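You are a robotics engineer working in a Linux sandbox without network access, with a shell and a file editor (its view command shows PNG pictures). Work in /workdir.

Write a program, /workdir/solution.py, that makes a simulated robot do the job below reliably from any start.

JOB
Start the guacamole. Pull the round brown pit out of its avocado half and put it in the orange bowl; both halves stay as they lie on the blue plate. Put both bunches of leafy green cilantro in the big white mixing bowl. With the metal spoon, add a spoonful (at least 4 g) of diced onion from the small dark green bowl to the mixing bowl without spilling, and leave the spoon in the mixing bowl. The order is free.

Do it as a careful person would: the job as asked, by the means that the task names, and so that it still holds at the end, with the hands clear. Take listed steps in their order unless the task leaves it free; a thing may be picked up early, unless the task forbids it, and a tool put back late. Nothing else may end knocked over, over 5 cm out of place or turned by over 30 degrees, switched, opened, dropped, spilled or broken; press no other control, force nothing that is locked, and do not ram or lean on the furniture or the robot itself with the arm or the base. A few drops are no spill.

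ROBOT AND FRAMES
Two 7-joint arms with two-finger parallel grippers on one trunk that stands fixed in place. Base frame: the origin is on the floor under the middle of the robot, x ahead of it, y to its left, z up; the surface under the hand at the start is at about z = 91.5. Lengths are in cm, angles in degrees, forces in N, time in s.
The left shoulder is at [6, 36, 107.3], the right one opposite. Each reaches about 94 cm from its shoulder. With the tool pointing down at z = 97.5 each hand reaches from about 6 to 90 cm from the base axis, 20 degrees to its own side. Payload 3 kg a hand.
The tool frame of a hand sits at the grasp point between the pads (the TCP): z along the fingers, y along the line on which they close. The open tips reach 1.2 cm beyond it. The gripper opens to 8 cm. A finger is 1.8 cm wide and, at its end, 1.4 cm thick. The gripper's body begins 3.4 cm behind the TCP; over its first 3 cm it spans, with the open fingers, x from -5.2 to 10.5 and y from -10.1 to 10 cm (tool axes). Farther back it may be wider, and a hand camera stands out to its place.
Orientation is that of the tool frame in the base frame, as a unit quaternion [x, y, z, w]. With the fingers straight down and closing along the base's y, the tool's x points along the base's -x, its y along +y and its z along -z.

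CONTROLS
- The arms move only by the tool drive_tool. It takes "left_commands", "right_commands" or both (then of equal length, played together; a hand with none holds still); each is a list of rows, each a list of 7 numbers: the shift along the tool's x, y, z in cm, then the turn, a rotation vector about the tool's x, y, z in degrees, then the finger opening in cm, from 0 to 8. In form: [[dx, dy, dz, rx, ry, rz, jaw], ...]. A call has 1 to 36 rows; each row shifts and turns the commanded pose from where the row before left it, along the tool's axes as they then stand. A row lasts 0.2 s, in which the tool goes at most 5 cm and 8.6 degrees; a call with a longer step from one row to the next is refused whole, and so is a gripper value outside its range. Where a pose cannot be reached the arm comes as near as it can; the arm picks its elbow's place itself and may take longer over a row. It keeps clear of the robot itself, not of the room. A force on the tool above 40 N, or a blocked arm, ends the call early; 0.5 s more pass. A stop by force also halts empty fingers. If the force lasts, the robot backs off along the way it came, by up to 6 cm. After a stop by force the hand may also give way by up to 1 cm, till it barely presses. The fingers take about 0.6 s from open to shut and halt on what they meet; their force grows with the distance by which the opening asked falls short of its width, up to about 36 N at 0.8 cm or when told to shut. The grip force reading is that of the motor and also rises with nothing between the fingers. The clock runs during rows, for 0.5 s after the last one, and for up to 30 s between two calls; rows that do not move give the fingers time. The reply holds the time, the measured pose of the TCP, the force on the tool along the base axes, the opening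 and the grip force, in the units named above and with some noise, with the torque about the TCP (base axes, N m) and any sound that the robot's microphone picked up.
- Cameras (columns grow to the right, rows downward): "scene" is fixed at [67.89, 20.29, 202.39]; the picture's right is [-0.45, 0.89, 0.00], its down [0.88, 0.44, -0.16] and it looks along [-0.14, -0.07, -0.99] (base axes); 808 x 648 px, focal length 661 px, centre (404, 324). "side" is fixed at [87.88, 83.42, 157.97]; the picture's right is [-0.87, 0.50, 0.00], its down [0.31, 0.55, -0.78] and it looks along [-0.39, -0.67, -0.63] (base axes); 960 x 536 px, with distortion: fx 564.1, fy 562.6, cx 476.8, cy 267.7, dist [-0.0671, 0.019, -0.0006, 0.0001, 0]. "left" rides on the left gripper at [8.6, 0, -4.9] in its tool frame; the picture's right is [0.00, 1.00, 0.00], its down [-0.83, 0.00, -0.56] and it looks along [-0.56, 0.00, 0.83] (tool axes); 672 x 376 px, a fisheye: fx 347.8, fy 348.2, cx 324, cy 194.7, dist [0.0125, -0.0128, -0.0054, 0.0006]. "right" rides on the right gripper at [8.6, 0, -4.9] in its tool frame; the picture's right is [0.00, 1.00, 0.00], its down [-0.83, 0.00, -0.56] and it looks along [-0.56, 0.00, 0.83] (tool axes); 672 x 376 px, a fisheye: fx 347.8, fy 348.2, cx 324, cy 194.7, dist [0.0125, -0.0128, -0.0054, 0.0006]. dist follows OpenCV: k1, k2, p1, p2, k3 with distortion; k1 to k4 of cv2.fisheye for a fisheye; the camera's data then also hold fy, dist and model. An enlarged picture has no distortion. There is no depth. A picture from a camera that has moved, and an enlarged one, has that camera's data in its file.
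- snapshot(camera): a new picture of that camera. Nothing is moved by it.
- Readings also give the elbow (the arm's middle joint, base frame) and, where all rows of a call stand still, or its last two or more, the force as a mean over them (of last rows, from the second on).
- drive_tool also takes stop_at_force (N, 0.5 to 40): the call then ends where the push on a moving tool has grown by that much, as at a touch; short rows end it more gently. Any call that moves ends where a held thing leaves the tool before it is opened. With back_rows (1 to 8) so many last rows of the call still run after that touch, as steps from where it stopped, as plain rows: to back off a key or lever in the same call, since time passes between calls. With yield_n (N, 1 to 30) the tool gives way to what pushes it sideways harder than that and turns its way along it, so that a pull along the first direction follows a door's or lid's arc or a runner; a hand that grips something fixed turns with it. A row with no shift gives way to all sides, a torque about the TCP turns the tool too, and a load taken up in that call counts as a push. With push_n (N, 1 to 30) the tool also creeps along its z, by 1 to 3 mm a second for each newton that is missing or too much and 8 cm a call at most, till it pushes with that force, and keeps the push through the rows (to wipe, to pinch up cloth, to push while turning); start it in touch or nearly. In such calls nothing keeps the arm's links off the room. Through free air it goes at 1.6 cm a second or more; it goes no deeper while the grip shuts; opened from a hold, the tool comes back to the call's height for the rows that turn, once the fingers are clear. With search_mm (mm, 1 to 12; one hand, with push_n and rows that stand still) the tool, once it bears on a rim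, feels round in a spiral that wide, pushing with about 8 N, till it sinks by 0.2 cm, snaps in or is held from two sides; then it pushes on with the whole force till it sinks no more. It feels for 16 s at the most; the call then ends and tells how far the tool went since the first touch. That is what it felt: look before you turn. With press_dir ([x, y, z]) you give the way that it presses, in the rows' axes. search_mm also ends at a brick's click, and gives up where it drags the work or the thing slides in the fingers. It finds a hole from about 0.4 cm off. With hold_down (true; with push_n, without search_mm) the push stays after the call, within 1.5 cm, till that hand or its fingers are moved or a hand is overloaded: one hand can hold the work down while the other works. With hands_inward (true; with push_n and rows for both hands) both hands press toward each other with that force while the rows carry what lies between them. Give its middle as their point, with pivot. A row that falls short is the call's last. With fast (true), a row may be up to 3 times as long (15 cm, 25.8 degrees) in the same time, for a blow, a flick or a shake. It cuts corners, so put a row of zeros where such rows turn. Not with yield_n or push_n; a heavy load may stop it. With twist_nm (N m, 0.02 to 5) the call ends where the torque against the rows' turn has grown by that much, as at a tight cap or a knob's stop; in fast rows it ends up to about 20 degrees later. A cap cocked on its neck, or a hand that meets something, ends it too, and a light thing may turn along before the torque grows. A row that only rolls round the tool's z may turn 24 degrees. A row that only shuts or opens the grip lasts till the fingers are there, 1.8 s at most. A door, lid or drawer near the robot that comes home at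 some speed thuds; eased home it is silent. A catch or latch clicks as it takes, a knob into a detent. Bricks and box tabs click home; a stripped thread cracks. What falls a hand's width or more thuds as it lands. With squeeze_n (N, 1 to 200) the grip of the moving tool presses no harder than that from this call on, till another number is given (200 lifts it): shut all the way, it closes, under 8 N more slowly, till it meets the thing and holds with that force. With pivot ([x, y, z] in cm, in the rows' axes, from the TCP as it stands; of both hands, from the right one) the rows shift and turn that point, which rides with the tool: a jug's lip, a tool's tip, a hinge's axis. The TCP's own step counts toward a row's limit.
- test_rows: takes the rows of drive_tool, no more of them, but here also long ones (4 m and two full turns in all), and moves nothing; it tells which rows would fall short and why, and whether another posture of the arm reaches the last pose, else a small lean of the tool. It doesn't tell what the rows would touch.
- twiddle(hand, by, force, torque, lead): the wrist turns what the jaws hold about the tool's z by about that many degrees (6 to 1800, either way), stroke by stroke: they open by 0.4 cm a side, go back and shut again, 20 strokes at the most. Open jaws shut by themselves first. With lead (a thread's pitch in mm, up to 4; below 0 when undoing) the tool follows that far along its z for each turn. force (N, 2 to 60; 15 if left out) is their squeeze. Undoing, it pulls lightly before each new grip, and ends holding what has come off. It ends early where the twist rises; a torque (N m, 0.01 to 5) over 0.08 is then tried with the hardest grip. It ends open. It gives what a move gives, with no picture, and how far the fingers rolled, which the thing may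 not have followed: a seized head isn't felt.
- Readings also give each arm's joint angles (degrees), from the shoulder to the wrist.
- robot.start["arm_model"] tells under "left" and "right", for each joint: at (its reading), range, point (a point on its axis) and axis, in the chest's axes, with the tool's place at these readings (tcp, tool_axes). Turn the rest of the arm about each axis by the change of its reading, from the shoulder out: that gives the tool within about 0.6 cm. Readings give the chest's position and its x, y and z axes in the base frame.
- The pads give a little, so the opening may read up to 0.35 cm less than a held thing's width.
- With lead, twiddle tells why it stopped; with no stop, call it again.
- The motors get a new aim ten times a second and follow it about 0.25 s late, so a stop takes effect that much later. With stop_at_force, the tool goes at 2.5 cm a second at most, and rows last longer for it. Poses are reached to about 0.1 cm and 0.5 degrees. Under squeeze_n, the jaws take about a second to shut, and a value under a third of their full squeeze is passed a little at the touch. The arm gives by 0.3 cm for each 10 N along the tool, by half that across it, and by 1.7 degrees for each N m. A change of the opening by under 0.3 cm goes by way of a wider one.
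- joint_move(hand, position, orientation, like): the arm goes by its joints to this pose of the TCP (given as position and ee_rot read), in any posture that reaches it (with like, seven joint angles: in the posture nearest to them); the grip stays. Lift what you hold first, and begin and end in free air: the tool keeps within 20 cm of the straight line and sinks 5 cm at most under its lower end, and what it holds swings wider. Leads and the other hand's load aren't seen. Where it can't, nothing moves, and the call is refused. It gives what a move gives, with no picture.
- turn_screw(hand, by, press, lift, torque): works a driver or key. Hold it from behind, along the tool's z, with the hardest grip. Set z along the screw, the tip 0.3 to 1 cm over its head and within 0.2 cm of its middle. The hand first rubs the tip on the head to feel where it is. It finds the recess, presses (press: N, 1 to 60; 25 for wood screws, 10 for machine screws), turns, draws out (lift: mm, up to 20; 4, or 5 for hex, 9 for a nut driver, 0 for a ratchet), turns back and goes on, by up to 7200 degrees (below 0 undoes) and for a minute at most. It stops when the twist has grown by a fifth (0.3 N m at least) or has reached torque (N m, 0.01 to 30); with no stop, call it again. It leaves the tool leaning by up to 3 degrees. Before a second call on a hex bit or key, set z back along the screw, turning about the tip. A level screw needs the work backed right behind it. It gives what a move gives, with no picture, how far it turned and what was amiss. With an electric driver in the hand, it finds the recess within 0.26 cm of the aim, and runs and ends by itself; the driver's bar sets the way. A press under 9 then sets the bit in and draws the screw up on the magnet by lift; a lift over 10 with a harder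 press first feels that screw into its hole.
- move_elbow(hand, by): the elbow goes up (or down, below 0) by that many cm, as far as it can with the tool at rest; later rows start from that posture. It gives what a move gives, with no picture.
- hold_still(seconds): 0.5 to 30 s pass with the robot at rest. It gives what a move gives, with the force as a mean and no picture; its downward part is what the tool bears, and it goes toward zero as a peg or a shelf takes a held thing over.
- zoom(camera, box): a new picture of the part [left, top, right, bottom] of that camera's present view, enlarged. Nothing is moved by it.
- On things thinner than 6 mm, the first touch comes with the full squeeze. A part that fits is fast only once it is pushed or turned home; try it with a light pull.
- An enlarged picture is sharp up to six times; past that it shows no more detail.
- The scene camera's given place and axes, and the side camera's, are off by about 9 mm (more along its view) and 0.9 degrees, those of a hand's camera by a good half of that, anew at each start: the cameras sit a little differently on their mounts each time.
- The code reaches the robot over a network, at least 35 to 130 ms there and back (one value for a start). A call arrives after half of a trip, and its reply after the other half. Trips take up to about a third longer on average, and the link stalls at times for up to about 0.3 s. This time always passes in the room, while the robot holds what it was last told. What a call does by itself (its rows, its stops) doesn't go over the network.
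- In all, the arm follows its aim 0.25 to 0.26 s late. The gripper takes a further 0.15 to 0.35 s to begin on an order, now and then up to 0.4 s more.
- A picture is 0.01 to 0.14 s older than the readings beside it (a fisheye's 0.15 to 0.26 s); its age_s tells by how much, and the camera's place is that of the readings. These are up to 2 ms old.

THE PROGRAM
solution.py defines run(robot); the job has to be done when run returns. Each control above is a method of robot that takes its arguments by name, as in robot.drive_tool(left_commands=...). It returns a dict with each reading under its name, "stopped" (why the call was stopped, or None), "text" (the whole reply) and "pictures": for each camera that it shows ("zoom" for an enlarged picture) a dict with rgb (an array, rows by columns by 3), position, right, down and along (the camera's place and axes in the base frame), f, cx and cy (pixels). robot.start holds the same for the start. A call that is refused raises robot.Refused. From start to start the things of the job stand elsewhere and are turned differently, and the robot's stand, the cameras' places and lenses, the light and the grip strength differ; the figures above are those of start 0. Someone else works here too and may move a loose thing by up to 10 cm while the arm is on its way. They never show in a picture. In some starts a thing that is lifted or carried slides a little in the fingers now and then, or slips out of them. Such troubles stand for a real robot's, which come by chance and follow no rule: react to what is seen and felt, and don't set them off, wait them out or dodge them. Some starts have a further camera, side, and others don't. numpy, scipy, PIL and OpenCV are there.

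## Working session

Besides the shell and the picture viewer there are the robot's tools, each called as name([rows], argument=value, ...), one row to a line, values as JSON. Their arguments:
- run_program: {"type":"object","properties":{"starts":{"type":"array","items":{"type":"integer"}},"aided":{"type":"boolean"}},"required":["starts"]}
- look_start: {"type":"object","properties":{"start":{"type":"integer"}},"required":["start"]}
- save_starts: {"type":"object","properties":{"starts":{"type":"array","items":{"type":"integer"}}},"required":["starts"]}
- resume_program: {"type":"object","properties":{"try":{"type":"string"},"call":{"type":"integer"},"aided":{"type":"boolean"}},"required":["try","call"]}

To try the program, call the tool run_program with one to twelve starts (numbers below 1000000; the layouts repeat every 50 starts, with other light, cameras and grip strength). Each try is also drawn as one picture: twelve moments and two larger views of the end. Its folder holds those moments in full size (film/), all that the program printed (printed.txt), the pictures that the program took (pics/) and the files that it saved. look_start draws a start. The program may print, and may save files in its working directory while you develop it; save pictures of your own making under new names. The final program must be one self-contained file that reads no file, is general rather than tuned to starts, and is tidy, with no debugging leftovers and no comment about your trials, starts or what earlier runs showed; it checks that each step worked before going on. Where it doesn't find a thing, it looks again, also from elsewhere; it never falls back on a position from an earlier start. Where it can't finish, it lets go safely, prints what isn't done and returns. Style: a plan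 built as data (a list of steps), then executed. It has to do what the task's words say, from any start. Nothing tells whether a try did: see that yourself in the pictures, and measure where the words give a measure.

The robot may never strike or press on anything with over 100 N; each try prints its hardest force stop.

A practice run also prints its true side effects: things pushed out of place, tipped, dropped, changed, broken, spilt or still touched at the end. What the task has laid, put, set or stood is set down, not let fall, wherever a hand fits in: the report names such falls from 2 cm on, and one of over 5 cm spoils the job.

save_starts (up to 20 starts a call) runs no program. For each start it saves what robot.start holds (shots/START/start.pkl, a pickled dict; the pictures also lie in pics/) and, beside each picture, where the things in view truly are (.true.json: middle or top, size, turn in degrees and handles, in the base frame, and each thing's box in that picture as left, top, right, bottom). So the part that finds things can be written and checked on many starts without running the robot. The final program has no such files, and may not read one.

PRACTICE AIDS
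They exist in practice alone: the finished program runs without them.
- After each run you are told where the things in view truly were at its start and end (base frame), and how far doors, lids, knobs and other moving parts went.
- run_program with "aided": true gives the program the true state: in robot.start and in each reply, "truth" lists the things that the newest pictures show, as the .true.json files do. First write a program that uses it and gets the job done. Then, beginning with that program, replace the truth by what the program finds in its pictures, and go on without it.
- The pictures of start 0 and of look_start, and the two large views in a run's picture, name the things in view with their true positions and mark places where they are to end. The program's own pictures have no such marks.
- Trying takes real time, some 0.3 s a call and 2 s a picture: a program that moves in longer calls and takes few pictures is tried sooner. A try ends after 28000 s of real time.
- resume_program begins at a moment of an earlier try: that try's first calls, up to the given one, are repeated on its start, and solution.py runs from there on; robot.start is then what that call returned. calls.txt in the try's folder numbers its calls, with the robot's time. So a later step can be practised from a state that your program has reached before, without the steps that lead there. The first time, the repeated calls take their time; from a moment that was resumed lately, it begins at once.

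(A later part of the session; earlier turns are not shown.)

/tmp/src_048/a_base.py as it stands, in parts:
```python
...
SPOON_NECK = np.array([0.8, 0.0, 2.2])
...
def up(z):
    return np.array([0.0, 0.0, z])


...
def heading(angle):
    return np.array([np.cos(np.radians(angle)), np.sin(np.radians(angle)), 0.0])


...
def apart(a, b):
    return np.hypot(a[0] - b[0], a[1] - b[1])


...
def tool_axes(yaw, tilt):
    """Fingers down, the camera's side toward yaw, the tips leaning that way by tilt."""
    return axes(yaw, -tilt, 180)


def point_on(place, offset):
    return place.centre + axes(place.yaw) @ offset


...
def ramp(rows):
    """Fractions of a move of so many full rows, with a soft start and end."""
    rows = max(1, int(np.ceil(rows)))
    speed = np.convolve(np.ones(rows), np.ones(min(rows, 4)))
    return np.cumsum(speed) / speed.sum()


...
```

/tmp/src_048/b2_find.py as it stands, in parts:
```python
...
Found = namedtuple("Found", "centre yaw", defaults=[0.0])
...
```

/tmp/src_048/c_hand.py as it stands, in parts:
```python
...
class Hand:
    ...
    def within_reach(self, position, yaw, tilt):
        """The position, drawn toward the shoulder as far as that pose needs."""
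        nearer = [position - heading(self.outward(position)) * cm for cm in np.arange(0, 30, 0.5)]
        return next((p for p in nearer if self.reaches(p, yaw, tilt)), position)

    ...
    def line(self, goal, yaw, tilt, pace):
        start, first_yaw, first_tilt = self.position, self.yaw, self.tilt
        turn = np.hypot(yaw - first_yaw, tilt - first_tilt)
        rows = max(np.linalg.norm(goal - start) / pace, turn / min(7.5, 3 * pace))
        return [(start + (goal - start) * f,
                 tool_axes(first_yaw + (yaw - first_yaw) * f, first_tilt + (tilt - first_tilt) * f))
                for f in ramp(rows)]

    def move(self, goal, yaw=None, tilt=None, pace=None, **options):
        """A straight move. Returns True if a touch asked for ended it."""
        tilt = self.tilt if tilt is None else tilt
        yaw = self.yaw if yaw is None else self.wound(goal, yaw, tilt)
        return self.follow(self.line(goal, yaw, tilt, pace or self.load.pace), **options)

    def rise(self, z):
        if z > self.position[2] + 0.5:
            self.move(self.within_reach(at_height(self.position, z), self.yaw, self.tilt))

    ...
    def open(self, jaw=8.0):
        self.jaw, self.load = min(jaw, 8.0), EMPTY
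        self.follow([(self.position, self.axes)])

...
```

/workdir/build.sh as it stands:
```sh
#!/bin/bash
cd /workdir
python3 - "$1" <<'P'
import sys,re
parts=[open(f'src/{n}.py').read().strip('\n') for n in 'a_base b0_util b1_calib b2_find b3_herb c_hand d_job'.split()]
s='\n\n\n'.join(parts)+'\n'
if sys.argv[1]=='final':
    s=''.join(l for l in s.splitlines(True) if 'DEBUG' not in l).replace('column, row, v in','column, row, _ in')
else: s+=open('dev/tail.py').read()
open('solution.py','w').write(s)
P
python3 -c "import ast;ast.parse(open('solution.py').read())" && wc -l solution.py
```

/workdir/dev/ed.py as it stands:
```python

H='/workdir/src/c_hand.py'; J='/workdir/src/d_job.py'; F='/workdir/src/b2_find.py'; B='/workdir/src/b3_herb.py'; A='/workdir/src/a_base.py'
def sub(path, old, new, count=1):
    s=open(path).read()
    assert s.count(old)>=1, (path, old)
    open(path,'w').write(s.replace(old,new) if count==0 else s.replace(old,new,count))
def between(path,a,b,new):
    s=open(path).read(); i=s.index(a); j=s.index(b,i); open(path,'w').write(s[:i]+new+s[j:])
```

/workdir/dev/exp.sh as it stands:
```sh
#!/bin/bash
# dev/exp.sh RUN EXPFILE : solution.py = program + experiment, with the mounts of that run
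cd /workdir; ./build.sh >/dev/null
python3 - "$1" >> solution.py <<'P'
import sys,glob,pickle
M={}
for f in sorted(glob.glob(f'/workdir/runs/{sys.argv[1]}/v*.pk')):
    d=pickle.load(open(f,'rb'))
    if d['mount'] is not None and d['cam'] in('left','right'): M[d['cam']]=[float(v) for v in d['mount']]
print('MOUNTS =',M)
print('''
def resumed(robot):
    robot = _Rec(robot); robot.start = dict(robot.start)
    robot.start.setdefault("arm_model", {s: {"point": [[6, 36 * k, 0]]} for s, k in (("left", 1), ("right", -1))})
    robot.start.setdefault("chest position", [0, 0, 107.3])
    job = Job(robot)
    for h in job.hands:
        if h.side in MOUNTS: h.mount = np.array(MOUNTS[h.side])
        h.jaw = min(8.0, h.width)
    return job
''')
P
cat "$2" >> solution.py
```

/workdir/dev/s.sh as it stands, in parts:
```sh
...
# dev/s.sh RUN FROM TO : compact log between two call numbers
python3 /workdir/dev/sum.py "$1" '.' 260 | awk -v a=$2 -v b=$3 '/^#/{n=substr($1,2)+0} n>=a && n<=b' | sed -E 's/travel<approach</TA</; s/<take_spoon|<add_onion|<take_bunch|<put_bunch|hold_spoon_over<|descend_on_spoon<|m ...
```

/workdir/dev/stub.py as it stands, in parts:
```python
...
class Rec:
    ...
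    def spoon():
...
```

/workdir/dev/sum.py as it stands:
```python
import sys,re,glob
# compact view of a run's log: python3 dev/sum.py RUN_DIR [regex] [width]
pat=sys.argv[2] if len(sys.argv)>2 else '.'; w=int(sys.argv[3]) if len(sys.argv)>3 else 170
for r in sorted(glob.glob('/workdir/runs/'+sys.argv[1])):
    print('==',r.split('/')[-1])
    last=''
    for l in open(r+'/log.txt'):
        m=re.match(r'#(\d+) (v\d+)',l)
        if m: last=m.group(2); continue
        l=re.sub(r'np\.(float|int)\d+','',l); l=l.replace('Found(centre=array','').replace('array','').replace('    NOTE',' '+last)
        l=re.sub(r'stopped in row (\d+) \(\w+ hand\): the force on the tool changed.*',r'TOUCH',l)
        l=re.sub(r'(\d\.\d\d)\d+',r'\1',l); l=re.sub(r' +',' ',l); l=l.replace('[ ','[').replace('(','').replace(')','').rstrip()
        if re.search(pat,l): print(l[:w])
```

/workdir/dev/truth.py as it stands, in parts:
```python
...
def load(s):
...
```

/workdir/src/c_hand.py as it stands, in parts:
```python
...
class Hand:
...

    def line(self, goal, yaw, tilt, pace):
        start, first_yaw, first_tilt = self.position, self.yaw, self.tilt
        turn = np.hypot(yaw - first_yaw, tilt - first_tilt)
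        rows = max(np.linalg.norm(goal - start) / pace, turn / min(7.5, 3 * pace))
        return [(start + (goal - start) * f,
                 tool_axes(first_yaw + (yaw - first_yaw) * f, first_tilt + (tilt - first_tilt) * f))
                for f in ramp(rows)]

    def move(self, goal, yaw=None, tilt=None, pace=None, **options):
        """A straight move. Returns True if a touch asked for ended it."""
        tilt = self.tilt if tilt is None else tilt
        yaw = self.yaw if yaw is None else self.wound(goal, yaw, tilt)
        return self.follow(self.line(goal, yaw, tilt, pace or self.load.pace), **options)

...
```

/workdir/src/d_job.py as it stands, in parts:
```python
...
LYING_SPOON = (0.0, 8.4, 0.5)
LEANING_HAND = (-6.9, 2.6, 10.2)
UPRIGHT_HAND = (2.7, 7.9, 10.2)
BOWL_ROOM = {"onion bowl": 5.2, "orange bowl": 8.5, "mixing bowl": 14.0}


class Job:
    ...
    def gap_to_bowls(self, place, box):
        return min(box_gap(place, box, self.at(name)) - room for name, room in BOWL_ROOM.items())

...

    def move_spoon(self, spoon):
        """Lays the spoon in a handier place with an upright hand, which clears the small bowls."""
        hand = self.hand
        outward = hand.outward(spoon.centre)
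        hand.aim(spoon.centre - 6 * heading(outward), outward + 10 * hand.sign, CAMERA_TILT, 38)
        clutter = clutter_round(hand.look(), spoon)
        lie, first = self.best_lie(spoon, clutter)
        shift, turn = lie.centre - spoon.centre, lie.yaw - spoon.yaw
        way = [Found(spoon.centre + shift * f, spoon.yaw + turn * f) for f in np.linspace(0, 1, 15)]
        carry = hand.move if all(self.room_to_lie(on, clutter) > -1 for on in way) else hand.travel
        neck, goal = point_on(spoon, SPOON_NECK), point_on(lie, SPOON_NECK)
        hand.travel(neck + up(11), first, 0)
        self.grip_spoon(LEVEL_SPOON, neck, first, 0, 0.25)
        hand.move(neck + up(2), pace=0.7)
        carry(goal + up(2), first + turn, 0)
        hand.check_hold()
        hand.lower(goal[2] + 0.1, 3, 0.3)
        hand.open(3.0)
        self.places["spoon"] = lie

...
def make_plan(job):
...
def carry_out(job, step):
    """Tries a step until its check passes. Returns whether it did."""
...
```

View /tmp/m.png

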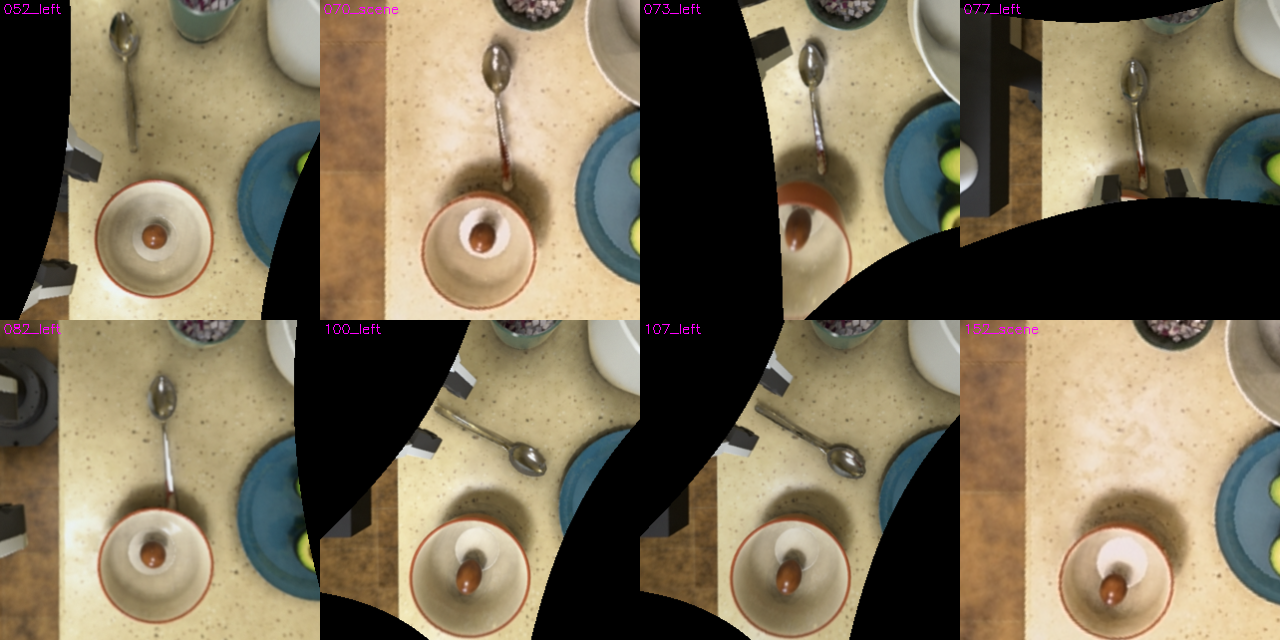

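```bash
cd /workdir && python3 - <<'E'
exec(open('dev/ed.py').read())
sub(J,'''    def move_spoon(self, spoon):''','''    def way_out(self, spoon):
        """A short shift that brings the lying spoon out from under the rims of the bowls."""
        def worth(shift):
            room = self.gap_to_bowls(Found(spoon.centre + shift, spoon.yaw), LYING_SPOON)
            return min(room, 1.2) - 0.1 * np.linalg.norm(shift)

        return max((cm * heading(yaw) for cm in range(4) for yaw in range(0, 360, 15)), key=worth)

    def move_spoon(self, spoon):''')
sub(J,'''        hand.move(neck + up(2), pace=0.7)
''','''        hand.move(neck + up(0.7) + self.way_out(spoon), pace=0.5)
        hand.move(hand.position + up(1.3), pace=0.7)
''')
E
sed -n '/def way_out/,/def take_spoon/p' src/d_job.py; ./build.sh
```

```text
    def way_out(self, spoon):
        """A short shift that brings the lying spoon out from under the rims of the bowls."""
        def worth(shift):
            room = self.gap_to_bowls(Found(spoon.centre + shift, spoon.yaw), LYING_SPOON)
            return min(room, 1.2) - 0.1 * np.linalg.norm(shift)

        return max((cm * heading(yaw) for cm in range(4) for yaw in range(0, 360, 15)), key=worth)

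    def move_spoon(self, spoon):
        """Lays the spoon in a handier place with an upright hand, which clears the small bowls."""
        hand = self.hand
        outward = hand.outward(spoon.centre)
        hand.aim(spoon.centre - 6 * heading(outward), outward + 10 * hand.sign, CAMERA_TILT, 38)
        clutter = clutter_round(hand.look(), spoon)
        lie, first = self.best_lie(spoon, clutter)
        shift, turn = lie.centre - spoon.centre, lie.yaw - spoon.yaw
        way = [Found(spoon.centre + shift * f, spoon.yaw + turn * f) for f in np.linspace(0, 1, 15)]
        carry = hand.move if all(self.room_to_lie(on, clutter) > -1 for on in way) else hand.travel
        neck, goal = point_on(spoon, SPOON_NECK), point_on(lie, SPOON_NECK)
        hand.travel(neck + up(11), first, 0)
        self.grip_spoon(LEVEL_SPOON, neck, first, 0, 0.25)
        hand.move(neck + up(0.7) + self.way_out(spoon), pace=0.5)
        hand.move(hand.position + up(1.3), pace=0.7)
        carry(goal + up(2), first + turn, 0)
        hand.check_hold()
        hand.lower(goal[2] + 0.1, 3, 0.3)
        hand.open(3.0)
        self.places["spoon"] = lie

    def take_spoon(self):
1522 solution.py
```

run_program(starts=[221,106,120,219,211,208])

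```text
start 221: the program ran to its end; ended at 354 s after 166 calls; force stops 0; side effects: none; picture: runs/054_start221/film.png
truly, at the start (base frame, cm): avocado pit middle [77.0, 30.2, 95.3], turned 180.0 degrees; serving bowl middle [53.1, 38.9, 94.3], turned 119.0 degrees; cilantro bunch middle [69.8, -31.5, 96.7], turned 180.0 degrees; mixing bowl middle [77.0, 9.5, 96.3], turned 180.0 degrees; cilantro bunch middle [69.1, -37.1, 97.3], turned 180.0 degrees; spoon middle [49.3, 17.0, 92.4], turned -95.0 degrees; onion prep bowl middle [59.5, 7.0, 94.0], turned 180.0 degrees; unpitted avocado flesh middle [75.8, 30.0, 93.6], turned -172.0 degrees; avocado skin middle [75.8, 30.0, 93.5], turned -172.0 degrees; pitted avocado flesh middle [75.9, 38.0, 93.6], turned 12.0 degrees; avocado skin middle [75.9, 38.0, 93.5], turned 12.0 degrees; blue plate middle [76.0, 34.0, 92.5], turned 180.0 degrees; cutting board middle [72.3, -29.0, 92.5], turned -179.0 degrees
truly, at the end (base frame, cm): avocado pit middle [53.1, 38.7, 94.1], turned 180.0 degrees; serving bowl middle [53.1, 38.9, 94.3], turned 119.0 degrees; cilantro bunch middle [71.9, 11.9, 97.3], turned -147.0 degrees; mixing bowl middle [77.0, 9.5, 96.3], turned 180.0 degrees; cilantro bunch middle [78.2, 6.6, 100.3], turned -146.0 degrees; spoon middle [74.1, 7.3, 97.5], turned 26.0 degrees; onion prep bowl middle [59.5, 7.0, 94.0], turned 180.0 degrees; avocado middle [55.0, 70.0, 94.7], turned 180.0 degrees; lime half middle [65.4, -42.8, 94.8], turned -140.0 degrees
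truly, parts that move: dishwasher power button slides from 0 (shut) to 2 (open) mm: -0 at the start, -0 to -0 on the way, -0 at the end; kettle switch turns from 0 (shut) to 14 (open) degrees: 0 at the start, 0 to 0 on the way, 0 at the end; kettle lid turns from 0 (shut) to 82 (open) degrees: -0 at the start, -0 to -0 on the way, -0 at the end; dishwasher start button slides from 0 (shut) to 2 (open) mm: -0 at the start, -0 to -0 on the way, -0 at the end
Every step is done and checked.

start 106: the program ran to its end; ended at 402 s after 186 calls; force stops 0; side effects: none; picture: runs/054_start106/film.png
truly, at the start (base frame, cm): avocado pit middle [72.0, 35.2, 95.3], turned 180.0 degrees; serving bowl middle [50.0, 38.0, 94.3], turned 180.0 degrees; cilantro bunch middle [64.8, -26.5, 96.7], turned 180.0 degrees; mixing bowl middle [72.0, 14.5, 96.3], turned 180.0 degrees; cilantro bunch middle [64.1, -32.1, 97.3], turned 180.0 degrees; spoon middle [40.3, 10.3, 92.4], turned -119.0 degrees; onion prep bowl middle [54.5, 12.0, 94.0], turned 180.0 degrees; unpitted avocado flesh middle [70.8, 35.0, 93.6], turned -172.0 degrees; avocado skin middle [70.8, 35.0, 93.5], turned -172.0 degrees; pitted avocado flesh middle [70.9, 43.0, 93.6], turned 12.0 degrees; avocado skin middle [70.9, 43.0, 93.5], turned 12.0 degrees; blue plate middle [71.0, 39.0, 92.5], turned 180.0 degrees; cutting board middle [67.3, -24.0, 92.5], turned -179.0 degrees; lime half middle [60.4, -37.8, 94.8], turned -140.0 degrees
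truly, at the end (base frame, cm): avocado pit middle [50.1, 37.8, 94.1], turned -178.0 degrees; serving bowl middle [50.0, 38.0, 94.3], turned 180.0 degrees; cilantro bunch middle [66.4, 15.5, 97.4], turned -133.0 degrees; mixing bowl middle [72.0, 14.5, 96.3], turned 180.0 degrees; cilantro bunch middle [71.1, 10.9, 100.1], turned -164.0 degrees; spoon middle [71.0, 13.4, 96.4], turned 42.0 degrees; onion prep bowl middle [54.5, 12.0, 94.0], turned 180.0 degrees; lime half middle [60.4, -37.8, 94.8], turned -140.0 degrees; avocado middle [50.0, 75.0, 94.7], turned 180.0 degrees
truly, parts that move: dishwasher power button slides from 0 (shut) to 2 (open) mm: -0 at the start, -0 to -0 on the way, -0 at the end; dishwasher start button slides from 0 (shut) to 2 (open) mm: -0 at the start, -0 to -0 on the way, -0 at the end; kettle switch turns from 0 (shut) to 14 (open) degrees: 0 at the start, 0 to 0 on the way, 0 at the end; cutlery drawer slides from 0 (shut) to 360 (open) mm: 0 at the start, 0 to 0 on the way, 0 at the end; kettle lid turns from 0 (shut) to 82 (open) degrees: -0 at the start, -0 to -0 on the way, -0 at the end
Every step is done and checked.

start 120: the program ran to its end; ended at 753 s after 293 calls; force stops 0; side effects: none; picture: runs/054_start120/film.png
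truly, at the start (base frame, cm): avocado pit middle [77.0, 25.2, 95.3], turned 180.0 degrees; serving bowl middle [52.9, 31.4, 94.3], turned 121.0 degrees; cilantro bunch middle [69.8, -36.5, 96.7], turned 180.0 degrees; mixing bowl middle [77.0, 4.5, 96.3], turned 180.0 degrees; cilantro bunch middle [69.1, -42.1, 97.3], turned 180.0 degrees; spoon middle [52.4, 11.5, 92.4], turned 177.0 degrees; onion prep bowl middle [59.5, 2.0, 94.0], turned 180.0 degrees; pitted avocado flesh middle [75.9, 33.0, 93.6], turned 12.0 degrees; avocado skin middle [75.9, 33.0, 93.5], turned 12.0 degrees; unpitted avocado flesh middle [75.8, 25.0, 93.6], turned -172.0 degrees; avocado skin middle [75.8, 25.0, 93.5], turned -172.0 degrees; blue plate middle [76.0, 29.0, 92.5], turned 180.0 degrees; cutting board middle [72.3, -34.0, 92.5], turned -179.0 degrees; red onion middle [82.5, -29.7, 96.8], turned -160.0 degrees; lime half middle [65.4, -47.8, 94.8], turned -140.0 degrees; pepper shaker middle [83.6, -40.3, 98.0], turned -95.0 degrees
truly, at the end (base frame, cm): avocado pit middle [52.9, 31.1, 94.1], turned -180.0 degrees; serving bowl middle [52.9, 31.4, 94.3], turned 121.0 degrees; cilantro bunch middle [71.5, 7.7, 97.5], turned -152.0 degrees; mixing bowl middle [77.0, 4.5, 96.3], turned 180.0 degrees; cilantro bunch middle [76.3, 1.1, 100.2], turned -167.0 degrees; spoon middle [74.0, 3.2, 97.4], turned 25.0 degrees; onion prep bowl middle [60.1, -1.0, 94.0], turned -176.0 degrees; avocado middle [55.0, 65.0, 94.7], turned 180.0 degrees; lime half middle [65.4, -47.8, 94.8], turned -140.0 degrees
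truly, parts that move: kettle switch turns from 0 (shut) to 14 (open) degrees: 0 at the start, 0 to 0 on the way, 0 at the end; kettle lid turns from 0 (shut) to 82 (open) degrees: -0 at the start, -0 to -0 on the way, -0 at the end; dishwasher power button slides from 0 (shut) to 2 (open) mm: -0 at the start, -0 to -0 on the way, -0 at the end; dishwasher start button slides from 0 (shut) to 2 (open) mm: -0 at the start, -0 to -0 on the way, -0 at the end
Trouble with a spoonful of onion and the spoon in the mixing bowl: the fingers shut to 0.0 cm on the spoon.
Trouble with a spoonful of onion and the spoon in the mixing bowl: the hand touched something on its way down to the spoon.
Trouble with a spoonful of onion and the spoon in the mixing bowl: the hand touched something on its way down to the spoon.
Trouble with a spoonful of onion and the spoon in the mixing bowl: the hand touched something on its way down to the spoon.
Trouble with a spoonful of onion and the spoon in the mixing bowl: the hand touched something on its way down to the spoon.
Trouble with a spoonful of onion and the spoon in the mixing bowl: the left hand can't reach [ 69.   0. 107.].
Trouble with a spoonful of onion and the spoon in the mixing bowl: the left hand can't reach [ 69.   0. 106.].
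Every step is done and checked.

start 219: the program ran to its end; ended at 522 s after 225 calls; force stops 0; side effects: none; picture: runs/054_start219/film.png
truly, at the start (base frame, cm): avocado pit middle [77.0, 40.2, 95.3], turned 180.0 degrees; serving bowl middle [46.2, 44.5, 94.3], turned -79.0 degrees; cilantro bunch middle [69.8, -21.5, 96.7], turned 180.0 degrees; mixing bowl middle [77.0, 19.5, 96.3], turned 180.0 degrees; cilantro bunch middle [69.1, -27.1, 97.3], turned 180.0 degrees; spoon middle [43.0, 18.0, 92.4], turned -95.0 degrees; onion prep bowl middle [59.5, 17.0, 94.0], turned 180.0 degrees; lime half middle [65.4, -32.8, 94.8], turned -140.0 degrees; cutting board middle [72.3, -19.0, 92.5], turned -179.0 degrees; red onion middle [82.5, -14.7, 96.8], turned -160.0 degrees; lime half middle [71.8, -33.4, 94.8], turned 180.0 degrees; unpitted avocado flesh middle [75.8, 40.0, 93.6], turned -172.0 degrees; avocado skin middle [75.8, 40.0, 93.5], turned -172.0 degrees; pitted avocado flesh middle [75.9, 48.0, 93.6], turned 12.0 degrees; pepper shaker middle [83.6, -25.3, 98.0], turned -95.0 degrees; salt shaker middle [80.6, -31.2, 98.0], turned -95.0 degrees
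truly, at the end (base frame, cm): avocado pit middle [46.4, 44.8, 94.1], turned 179.0 degrees; serving bowl middle [46.2, 44.5, 94.3], turned -79.0 degrees; cilantro bunch middle [72.1, 21.8, 97.3], turned -149.0 degrees; mixing bowl middle [77.0, 19.4, 96.3], turned 179.0 degrees; cilantro bunch middle [76.3, 16.1, 100.1], turned -174.0 degrees; spoon middle [75.2, 17.9, 97.1], turned 26.0 degrees; onion prep bowl middle [59.5, 17.0, 94.0], turned 180.0 degrees
truly, parts that move: dishwasher power button slides from 0 (shut) to 2 (open) mm: -0 at the start, -0 to -0 on the way, -0 at the end; dishwasher start button slides from 0 (shut) to 2 (open) mm: -0 at the start, -0 to -0 on the way, -0 at the end; kettle switch turns from 0 (shut) to 14 (open) degrees: 0 at the start, 0 to 0 on the way, 0 at the end; kettle lid turns from 0 (shut) to 82 (open) degrees: -0 at the start, -0 to -0 on the way, -0 at the end
Trouble with a spoonful of onion and the spoon in the mixing bowl: the fingertips didn't meet the spoon's handle.
Every step is done and checked.

start 211: the program ran to its end; ended at 444 s after 199 calls; force stops 0; side effects: none; picture: runs/054_start211/film.png
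truly, at the start (base frame, cm): avocado pit middle [77.0, 30.2, 95.3], turned 180.0 degrees; serving bowl middle [53.2, 29.0, 94.3], turned 171.0 degrees; cilantro bunch middle [69.8, -31.5, 96.7], turned 180.0 degrees; mixing bowl middle [77.0, 9.5, 96.3], turned 180.0 degrees; cilantro bunch middle [69.1, -37.1, 97.3], turned 180.0 degrees; spoon middle [46.3, 6.5, 92.4], turned 69.0 degrees; onion prep bowl middle [59.5, 7.0, 94.0], turned 180.0 degrees; unpitted avocado flesh middle [75.8, 30.0, 93.6], turned -172.0 degrees; avocado skin middle [75.8, 30.0, 93.5], turned -172.0 degrees
truly, at the end (base frame, cm): avocado pit middle [53.4, 28.9, 94.1], turned 180.0 degrees; serving bowl middle [53.2, 29.0, 94.3], turned 171.0 degrees; cilantro bunch middle [71.9, 12.4, 97.3], turned -150.0 degrees; mixing bowl middle [77.0, 9.5, 96.3], turned 180.0 degrees; cilantro bunch middle [78.6, 7.2, 100.4], turned -141.0 degrees; spoon middle [74.5, 6.8, 97.5], turned 28.0 degrees; onion prep bowl middle [59.5, 7.0, 94.0], turned -180.0 degrees; avocado middle [55.0, 70.0, 94.7], turned 180.0 degrees; lime half middle [65.4, -42.8, 94.8], turned -140.0 degrees
truly, parts that move: dishwasher power button slides from 0 (shut) to 2 (open) mm: -0 at the start, -0 to -0 on the way, -0 at the end; kettle switch turns from 0 (shut) to 14 (open) degrees: 0 at the start, 0 to 0 on the way, 0 at the end; kettle lid turns from 0 (shut) to 82 (open) degrees: -0 at the start, -0 to -0 on the way, -0 at the end; dishwasher start button slides from 0 (shut) to 2 (open) mm: -0 at the start, -0 to -0 on the way, -0 at the end
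Trouble with a spoonful of onion and the spoon in the mixing bowl: the fingertips didn't meet the spoon's handle.
Every step is done and checked.

start 208: the program ran to its end; ended at 514 s after 230 calls; force stops 0; side effects: none; picture: runs/054_start208/film.png
truly, at the start (base frame, cm): avocado pit middle [72.0, 35.2, 95.3], turned 180.0 degrees; serving bowl middle [47.8, 45.0, 94.3], turned -31.0 degrees; cilantro bunch middle [64.8, -26.5, 96.7], turned 180.0 degrees; mixing bowl middle [72.0, 14.5, 96.3], turned 180.0 degrees; cilantro bunch middle [64.1, -32.1, 97.3], turned 180.0 degrees; spoon middle [36.9, 15.8, 92.4], turned -87.0 degrees; onion prep bowl middle [54.5, 12.0, 94.0], turned 180.0 degrees; unpitted avocado flesh middle [70.8, 35.0, 93.6], turned -172.0 degrees; avocado skin middle [70.8, 35.0, 93.5], turned -172.0 degrees; cutting board middle [67.3, -24.0, 92.5], turned -179.0 degrees; pitted avocado flesh middle [70.9, 43.0, 93.6], turned 12.0 degrees; avocado skin middle [70.9, 43.0, 93.5], turned 12.0 degrees; blue plate middle [71.0, 39.0, 92.5], turned 180.0 degrees; red onion middle [77.5, -19.7, 96.8], turned -160.0 degrees; dishwasher start button middle [46.2, -19.0, 82.5], slid to -0.0 (shut 0.0, open 0.2); lime half middle [60.4, -37.8, 94.8], turned -140.0 degrees
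truly, at the end (base frame, cm): avocado pit middle [47.7, 44.7, 94.1], turned 180.0 degrees; serving bowl middle [47.8, 45.0, 94.3], turned -31.0 degrees; cilantro bunch middle [65.9, 16.5, 97.5], turned -140.0 degrees; mixing bowl middle [71.9, 14.5, 96.3], turned 180.0 degrees; cilantro bunch middle [71.2, 11.9, 99.9], turned -161.0 degrees; spoon middle [70.8, 13.6, 96.4], turned 43.0 degrees; onion prep bowl middle [54.5, 12.0, 94.0], turned 180.0 degrees; lime half middle [60.4, -37.8, 94.8], turned -140.0 degrees; avocado middle [50.0, 75.0, 94.7], turned 180.0 degrees
truly, parts that move: dishwasher start button slides from 0 (shut) to 2 (open) mm: -0 at the start, -0 to -0 on the way, -0 at the end; dishwasher power button slides from 0 (shut) to 2 (open) mm: -0 at the start, -0 to -0 on the way, -0 at the end; cutlery drawer slides from 0 (shut) to 360 (open) mm: 0 at the start, 0 to 0 on the way, 0 at the end; kettle switch turns from 0 (shut) to 14 (open) degrees: 0 at the start, 0 to 0 on the way, 0 at the end; kettle lid turns from 0 (shut) to 82 (open) degrees: -0 at the start, -0 to -0 on the way, -0 at the end
Trouble with a spoonful of onion and the spoon in the mixing bowl: the fingers shut to 0.0 cm on the spoon.
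Every step is done and checked.
```

```bash
cd /workdir && python3 dev/sum.py '054_start120' 'spoon|onion|TOUCH|reach' 400 | grep -E 'TOUCH|reach|v[0-9]+ (spoon|onion|lie|seat|room)|grip<' | sed -E 's/\[-?[0-9]+ -?[0-9]+ -?[0-9]+ -?[0-9]+ -?[0-9]+ -?[0-9]+ -?[0-9]+\]//; s/move<//; s/<take_spoon//; s/^(#[0-9]+) [0-9.]+/\1/' | cut -c1-150 | sed -n 3,75p; ls runs/054_start120/*.pk | sed 's/.*\///; s/.pk//' | tr '\n' ' ' | cut -c1-1800
```

```text
#25 lower<take_pit [76.98 25.18 96.33] w 4.22 F [0.1, 0.6, 0.0]  TOUCH
#37 lower<put_pit [52.84 31.13 95.13] w 3.1 F [0.6, -0.4, 0.6]  TOUCH
 v13 onion bowl [59.48, 1.94, 91.5 ], yaw=0.0 [0.79]
 v14 spoon [52.17, 11.5 , 91.5 ], yaw=177.28 [0.68]
#54 grip<grip_spoon<move_spoon [51.33 11.57 93.62] w 0.01 F [0.6, 0.0, 0.6] 
#55 grip<grip_spoon<move_spoon [51.33 11.57 93.62] w 0.01 F [-0.1, -0.5, 0.6] 
#56 open<grip<grip_spoon<move_spoon [51.33 11.57 93.62] w 2.97 F [-0.7, -0.1, 0.4] 
 v16 spoon [58.51, 9.52, 91.5 ], yaw=177.93 [0.60]
 v17 onion bowl [59.49, 1.93, 91.5 ], yaw=0.0 [0.79]
 v18 spoon [57.99, 8.75, 91.5 ], yaw=176.79 [0.51]
#73 lower<descend_on_spoon<grip_spoon<move_spoon [57.16 8.84 97.78] w 2.99 F [0.2, 0.7, 1.3]  TOUCH
 v20 spoon [58.52, 9.46, 91.5 ], yaw=177.48 [0.59]
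 v21 onion bowl [59.7 , 1.19, 91.5 ], yaw=0.0 [0.79]
 v22 spoon [58.22, 8.69, 91.5 ], yaw=177.69 [0.53]
#90 lower<descend_on_spoon<grip_spoon<move_spoon [57.44 8.68 97.76] w 2.97 F [0.1, 0.5, 2.7]  TOUCH
 v24 spoon [58.56, 9.47, 91.5 ], yaw=177.50 [0.60]
 v25 onion bowl [59.74, 0.41, 91.5 ], yaw=0.0 [0.79]
 v26 spoon [58.19, 8.67, 91.5 ], yaw=177.78 [0.53]
#107 lower<descend_on_spoon<grip_spoon<move_spoon [57.28 8.72 95.21] w 2.98 F [-0.5, 0.0, -0.7]  TOUCH
 v28 spoon [58.61, 9.5 , 91.5 ], yaw=177.62 [0.63]
 v29 onion bowl [59.96, -0.36, 91.5 ], yaw=0.0 [0.80]
 v30 spoon [58.28, 8.66, 91.5 ], yaw=177.51 [0.54]
#124 lower<descend_on_spoon<grip_spoon<move_spoon [57.55 8.57 94.35] w 2.96 F [0.2, -0.6, -0.4]  TOUCH
 v32 spoon [58.62, 9.5 , 91.5 ], yaw=177.62 [0.63]
 v33 onion bowl [60.16, -1.07, 91.5 ], yaw=0.0 [0.80]
 v34 spoon [58.23, 8.71, 91.5 ], yaw=176.74 [0.54]
#142 grip<grip_spoon<move_spoon [57.4 8.7 93.69] w 0.58 F [0.0, 0.5, 0.6] 
#143 grip<grip_spoon<move_spoon [57.4 8.7 93.69] w 0.58 F [0.5, 0.2, 0.5] 
 v36 spoon [54.21, 10.56, 91.5 ], yaw=262.28 [0.52]
#155 lower<descend_on_spoon<level_spoon [54.59 13.47 94.06] w 0.0 F [-0.1, 0.7, 0.3]  TOUCH
 v37 spoon [54.08, 10.48, 91.5 ], yaw=261.92 [0.55]
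#162 grip<grip_spoon [54.52 13.48 93.14] w 0.86 F [-0.8, -0.3, -0.8] 
#163 grip<grip_spoon [54.52 13.48 93.14] w 0.86 F [1.1, 1.1, -0.5] 
#166 travel<approach<hold_spoon_over<measure_seat<add_onion [61.62 6.88 110.47] w 0.86 F [0.0, -0.6, -0.9]  ['left hand out of reach, approached as fa
#168 travel<approach<hold_spoon_over<measure_seat<add_onion [61.85 6.61 110.35] w 0.86 F [0.4, 0.6, -0.8]  ['left hand out of reach, approached as far
 v39 onion bowl [60.22, -1.18, 91.5 ], yaw=0.0 [0.77]
 v42 onion area 9.98 []
 v44 onion bowl [60.09, -1.25, 91.5 ], yaw=0.0 [0.77]
 v47 onion area 11.42 []
#213 sweep<leave_spoon [72.2 1.5 99.77] w 0.87 F [0.2, 1.2, 0.6]  TOUCH
#248 lower<put_bunch [73.6 6.2 101.15] w 4.77 F [0.0, 0.2, -0.6]  TOUCH
#249 lower<put_bunch [73.62 6.17 101.08] w 4.77 F [0.6, -0.1, -0.2]  TOUCH
#278 lower<put_bunch [75.97 0.42 102.26] w 4.7 F [-0.7, -0.3, -0.6]  TOUCH
#279 lower<put_bunch [75.99 0.43 102.24] w 4.7 F [0.2, -0.3, 1.1]  TOUCH
v01_find_things-survey v02_take_pit-use v03_take_pit-use v04_take_pit-use v05_take_pit-use v06_take_pit v07_take_pit v08_take_pit v09_take_pit v10_take_pit v11_put_pit v12_pit_is_in_bowl-look_down_on v13_take_spoon-look_down_on v14_take_spoon-hover_over_spoon v15_take_spoon-move_spoon v16_take_spoon-survey v17_take_spoon-look_down_on v18_take_spoon-hover_over_spoon v19_take_spoon-move_spoon v20_take_spoon-survey v21_take_spoon-look_down_on v22_take_spoon-hover_over_spoon v23_take_spoon-move_spoon v24_take_spoon-survey v25_take_spoon-look_down_on v26_take_spoon-hover_over_spoon v27_take_spoon-move_spoon v28_take_spoon-survey v29_take_spoon-look_down_on v30_take_spoon-hover_over_spoon v31_take_spoon-move_spoon v32_take_spoon-survey v33_take_spoon-look_down_on v34_take_spoon-hover_over_spoon v35_take_spoon-move_spoon v36_take_spoon-hover_over_spoon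 v37_take_spoon-hover_over_spoon v38_add_onion-measure_seat v39_add_onion-scoop v40_add_onion-pour v41_add_onion-measure_onion v42_add_onion-measure_onion v43_add_onion-measure_seat v44_add_onion-scoop v45_add_onion-pour v46_add_onion-measure_onion v47_add_onion-measure_onion v48_leave_spoon-measure_seat v49_onion_and_spoon_are_in_bowl v50_take_bunch-survey v51_take_bunch-use v52_take_bunch-use v53_take_bunch-use v54_take_bunch-use v55_take_bunch v56_take_bunch v57_put_bunch v58_put_bunch-release_bunch v59_put_bunch-release_bunch v60_put_bunch-release_bunch v61_put_bunch-release_bunch v62_bunches_are_in_bowl v63_take_bunch-survey v64_take_bunch v65_take_bunch v66_put_bunch v67_put_bunch-release_bunch v68_put_bunch-release_bunch v69_put_bunch-release_bunch v70_put_bunch-release_bunch v71_bunches_are_in_bowl 
```

```bash
cd /workdir && grep -E '^#(14[4-9]|15[0-2]|16[3-9]|17[0-4]) ' runs/054_start120/log.txt | sed -E 's/ F \[[^]]*\]//; s/<approach<hold_spoon_over<measure_seat<add_onion//; s/ +/ /g' | cut -c1-420; grep -l 'out of reach' runs/04[5-7]*/log.txt runs/054*/log.txt; python3 - <<'E'
import pickle
d=pickle.load(open('/workdir/shots/900/start.pkl','rb'))
print(d['arm_model']['left']['range'])
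E
```

```text
#144 406.1 move<move_spoon<take_spoon [54.58 9.49 94.41] w 0.58 [ 25 10 4 125 -1 44 26] 
#145 407.3 move<move_spoon<take_spoon [54.52 9.47 95.75] w 0.58 [ 25 9 4 125 -1 46 26] 
#146 409.3 move<rise<travel<move_spoon<take_spoon [ 54.57 9.47 104.06] w 0.58 [ 25 3 4 120 0 58 26] 
#147 414.5 travel<move_spoon<take_spoon [54.1 9.87 95.69] w 0.58 [ 25 8 3 126 -1 45 112] 
#148 417.1 move<lower<move_spoon<take_spoon [54.12 9.83 93.83] w 0.58 [ 25 10 3 127 -1 43 112] 
#149 418.2 open<move_spoon<take_spoon [54.13 9.83 93.83] w 3.07 [ 25 10 3 127 -1 43 113] 
#150 420.2 move<rise<travel<approach<hover_over_spoon<take_spoon [ 54.12 9.96 109.51] w 3.07 [ 25 -1 4 116 0 65 112] 
#151 423.2 travel<approach<hover_over_spoon<take_spoon [ 54.55 13.66 105.17] w 3.07 [ 21 -3 -5 128 43 56 75] 
#152 v36 take_spoon-hover_over_spoon
#163 446.5 grip<grip_spoon<take_spoon [54.52 13.48 93.14] w 0.86 [ 20 10 -2 131 52 47 60] 
#164 448.1 move<take_spoon [54.58 13.47 96.12] w 0.86 [ 20 6 -3 130 49 49 64] 
#165 450.5 move<rise<travel [ 54.58 13.44 110.56] w 0.86 [ 18 -5 -3 124 39 64 78] 
#166 454.7 travel [ 61.62 6.88 110.47] w 0.86 [ 28 56 3 26 -6 134 -6] [('left hand out of reach, approached as far as the arm can', 'row 18 (row 18: the arm is stretched; short by 0.7 cm and 7.0 degrees)')]
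#167 456.8 wait<free_hand [ 61.64 6.85 110.52] w 0.86 [ 28 55 3 26 -6 134 -6] 
#168 457.9 travel [ 61.85 6.61 110.35] w 0.86 [ 30 56 2 24 -9 134 -13] [('left hand out of reach, approached as far as the arm can', 'row 3 (row 3: the arm is stretched; short by 0.7 cm and 5.0 degrees)')]
#169 460.0 wait<free_hand [ 61.83 6.62 110.36] w 0.86 [ 30 56 2 24 -9 134 -13] 
#170 465.0 travel [ 68.83 0.35 105.88] w 0.86 [ 41 25 -7 92 -36 53 -95] 
#171 v38 add_onion-measure_seat
#172 469.1 move<rise<travel<approach<hold_spoon_over<scoop<add_onion [ 68.76 0.42 110.55] w 0.86 [ 41 23 -6 89 -35 58 -98] 
#173 472.5 travel<approach<hold_spoon_over<scoop<add_onion [ 52.18 3.09 105.87] w 0.86 [ 45 0 -2 124 -42 53 -82] 
#174 v39 add_onion-scoop
runs/045_start76/log.txt
runs/054_start120/log.txt
[[-164.0, 164.0], [-99.0, 99.0], [-164.0, 164.0], [6.0, 174.0], [-164.0, 164.0], [-33.0, 179.0], [-209.0, 119.0]]
```

```bash
cd /workdir && python3 - <<'E'
exec(open('dev/ed.py').read())
between(H,'    def line(self, goal','    def move(self, goal','''    def line(self, goal, yaw, tilt, pace):
        """The poses of a straight move; a wide turn is drawn in where the arm would fall short."""
        start, first_yaw, first_tilt = self.position, self.yaw, self.tilt
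        turn = np.hypot(yaw - first_yaw, tilt - first_tilt)
        rows = max(np.linalg.norm(goal - start) / pace, turn / min(7.5, 3 * pace))
        poses = [(start + (goal - start) * f, first_yaw + (yaw - first_yaw) * f,
                  first_tilt + (tilt - first_tilt) * f) for f in ramp(rows)]
        wide = abs(yaw - first_yaw) > 60
        return [(self.within_reach(*pose) if wide else pose[0], tool_axes(*pose[1:]))
                for pose in poses]

''')
sub(J,'''UPRIGHT_HAND = (2.7, 7.9, 10.2)
''','''UPRIGHT_HAND = (2.7, 7.9, 10.2)
UPRIGHT_FINGERS = (0.0, 0.9, 4.7)
''')
sub(J,'''    def way_out(self, spoon):''','''    def neck_grip(self, spoon):
        """The point at or near the spoon's neck at which upright fingers best clear the bowls."""
        def worth(point):
            room = self.gap_to_bowls(Found(point_on(spoon, point), spoon.yaw), UPRIGHT_FINGERS)
            return min(room, 0.3) - 0.1 * apart(point, SPOON_NECK)

        return max((SPOON_NECK + [along, across, 0.1 * along]
                    for along in np.arange(-3, 2, 0.5) for across in (0, -0.7, 0.7)), key=worth)

    def way_out(self, spoon):''')
sub(J,'''        neck, goal = point_on(spoon, SPOON_NECK), point_on(lie, SPOON_NECK)
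''','''        grip = self.neck_grip(spoon)
        neck, goal = point_on(spoon, grip), point_on(lie, grip * [1, 0, 1])
''')
E
cat > dev/e_sp.py <<'E'
def run(robot):
    job = resumed(robot); hand = job.hand = job.hands[0]
    hand.rise(hand.lane)
    plan = make_plan(job)
    for step in (plan[0], plan[2]): print(step.goal, carry_out(job, step))
E
dev/exp.sh 054_start120 dev/e_sp.py
```

```text
(no output)
```

resume_program(try="054_start120", call=57)

```text
start 120: the program ran to its end; ended at 380 s after 84 calls; force stops 0; side effects: none; picture: runs/055_start120/film.png
truly, at the start (base frame, cm): avocado pit middle [77.0, 25.2, 95.3], turned 180.0 degrees; serving bowl middle [52.9, 31.4, 94.3], turned 121.0 degrees; cilantro bunch middle [69.8, -36.5, 96.7], turned 180.0 degrees; mixing bowl middle [77.0, 4.5, 96.3], turned 180.0 degrees; cilantro bunch middle [69.1, -42.1, 97.3], turned 180.0 degrees; spoon middle [52.4, 11.5, 92.4], turned 177.0 degrees; onion prep bowl middle [59.5, 2.0, 94.0], turned 180.0 degrees; pitted avocado flesh middle [75.9, 33.0, 93.6], turned 12.0 degrees; avocado skin middle [75.9, 33.0, 93.5], turned 12.0 degrees; unpitted avocado flesh middle [75.8, 25.0, 93.6], turned -172.0 degrees; avocado skin middle [75.8, 25.0, 93.5], turned -172.0 degrees; blue plate middle [76.0, 29.0, 92.5], turned 180.0 degrees; cutting board middle [72.3, -34.0, 92.5], turned -179.0 degrees; red onion middle [82.5, -29.7, 96.8], turned -160.0 degrees; lime half middle [65.4, -47.8, 94.8], turned -140.0 degrees; pepper shaker middle [83.6, -40.3, 98.0], turned -95.0 degrees
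truly, at the end (base frame, cm): avocado pit middle [52.9, 31.1, 94.1], turned -180.0 degrees; serving bowl middle [52.9, 31.4, 94.3], turned 121.0 degrees; cilantro bunch middle [69.8, -36.5, 96.7], turned 180.0 degrees; mixing bowl middle [77.0, 4.5, 96.3], turned 180.0 degrees; cilantro bunch middle [69.1, -42.1, 97.3], turned 180.0 degrees; spoon middle [74.0, 2.3, 97.5], turned 29.0 degrees; onion prep bowl middle [59.7, 1.4, 94.0], turned -177.0 degrees; kettle switch middle [90.7, -11.2, 95.3], turned to 0.0 degrees (shut 0.0, open 14.0); unpitted avocado flesh middle [75.7, 25.0, 93.6], turned -172.0 degrees; red tub lid middle [95.0, 6.5, 92.0], turned -172.0 degrees; avocado skin middle [75.7, 25.0, 93.5], turned -172.0 degrees; kettle lid middle [101.7, -11.5, 111.0], turned to -0.0 degrees (shut 0.0, open 82.0); blue plate middle [76.0, 29.0, 92.5], turned 180.0 degrees; electric kettle middle [99.9, -14.6, 102.5], turned -120.0 degrees; pitted avocado flesh middle [75.9, 33.0, 93.6], turned 12.0 degrees; avocado skin middle [75.9, 33.0, 93.5], turned 12.0 degrees
truly, parts that move: kettle switch turns from 0 (shut) to 14 (open) degrees: 0 at the start, 0 to 0 on the way, 0 at the end; kettle lid turns from 0 (shut) to 82 (open) degrees: -0 at the start, -0 to -0 on the way, -0 at the end
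finding the bowls True
Trouble with a spoonful of onion and the spoon in the mixing bowl: the hand touched something on its way down to the spoon.
a spoonful of onion and the spoon in the mixing bowl True
```

```bash
cd /workdir && ./build.sh && cp -r src /tmp/src_056
```

```text
1536 solution.py
```

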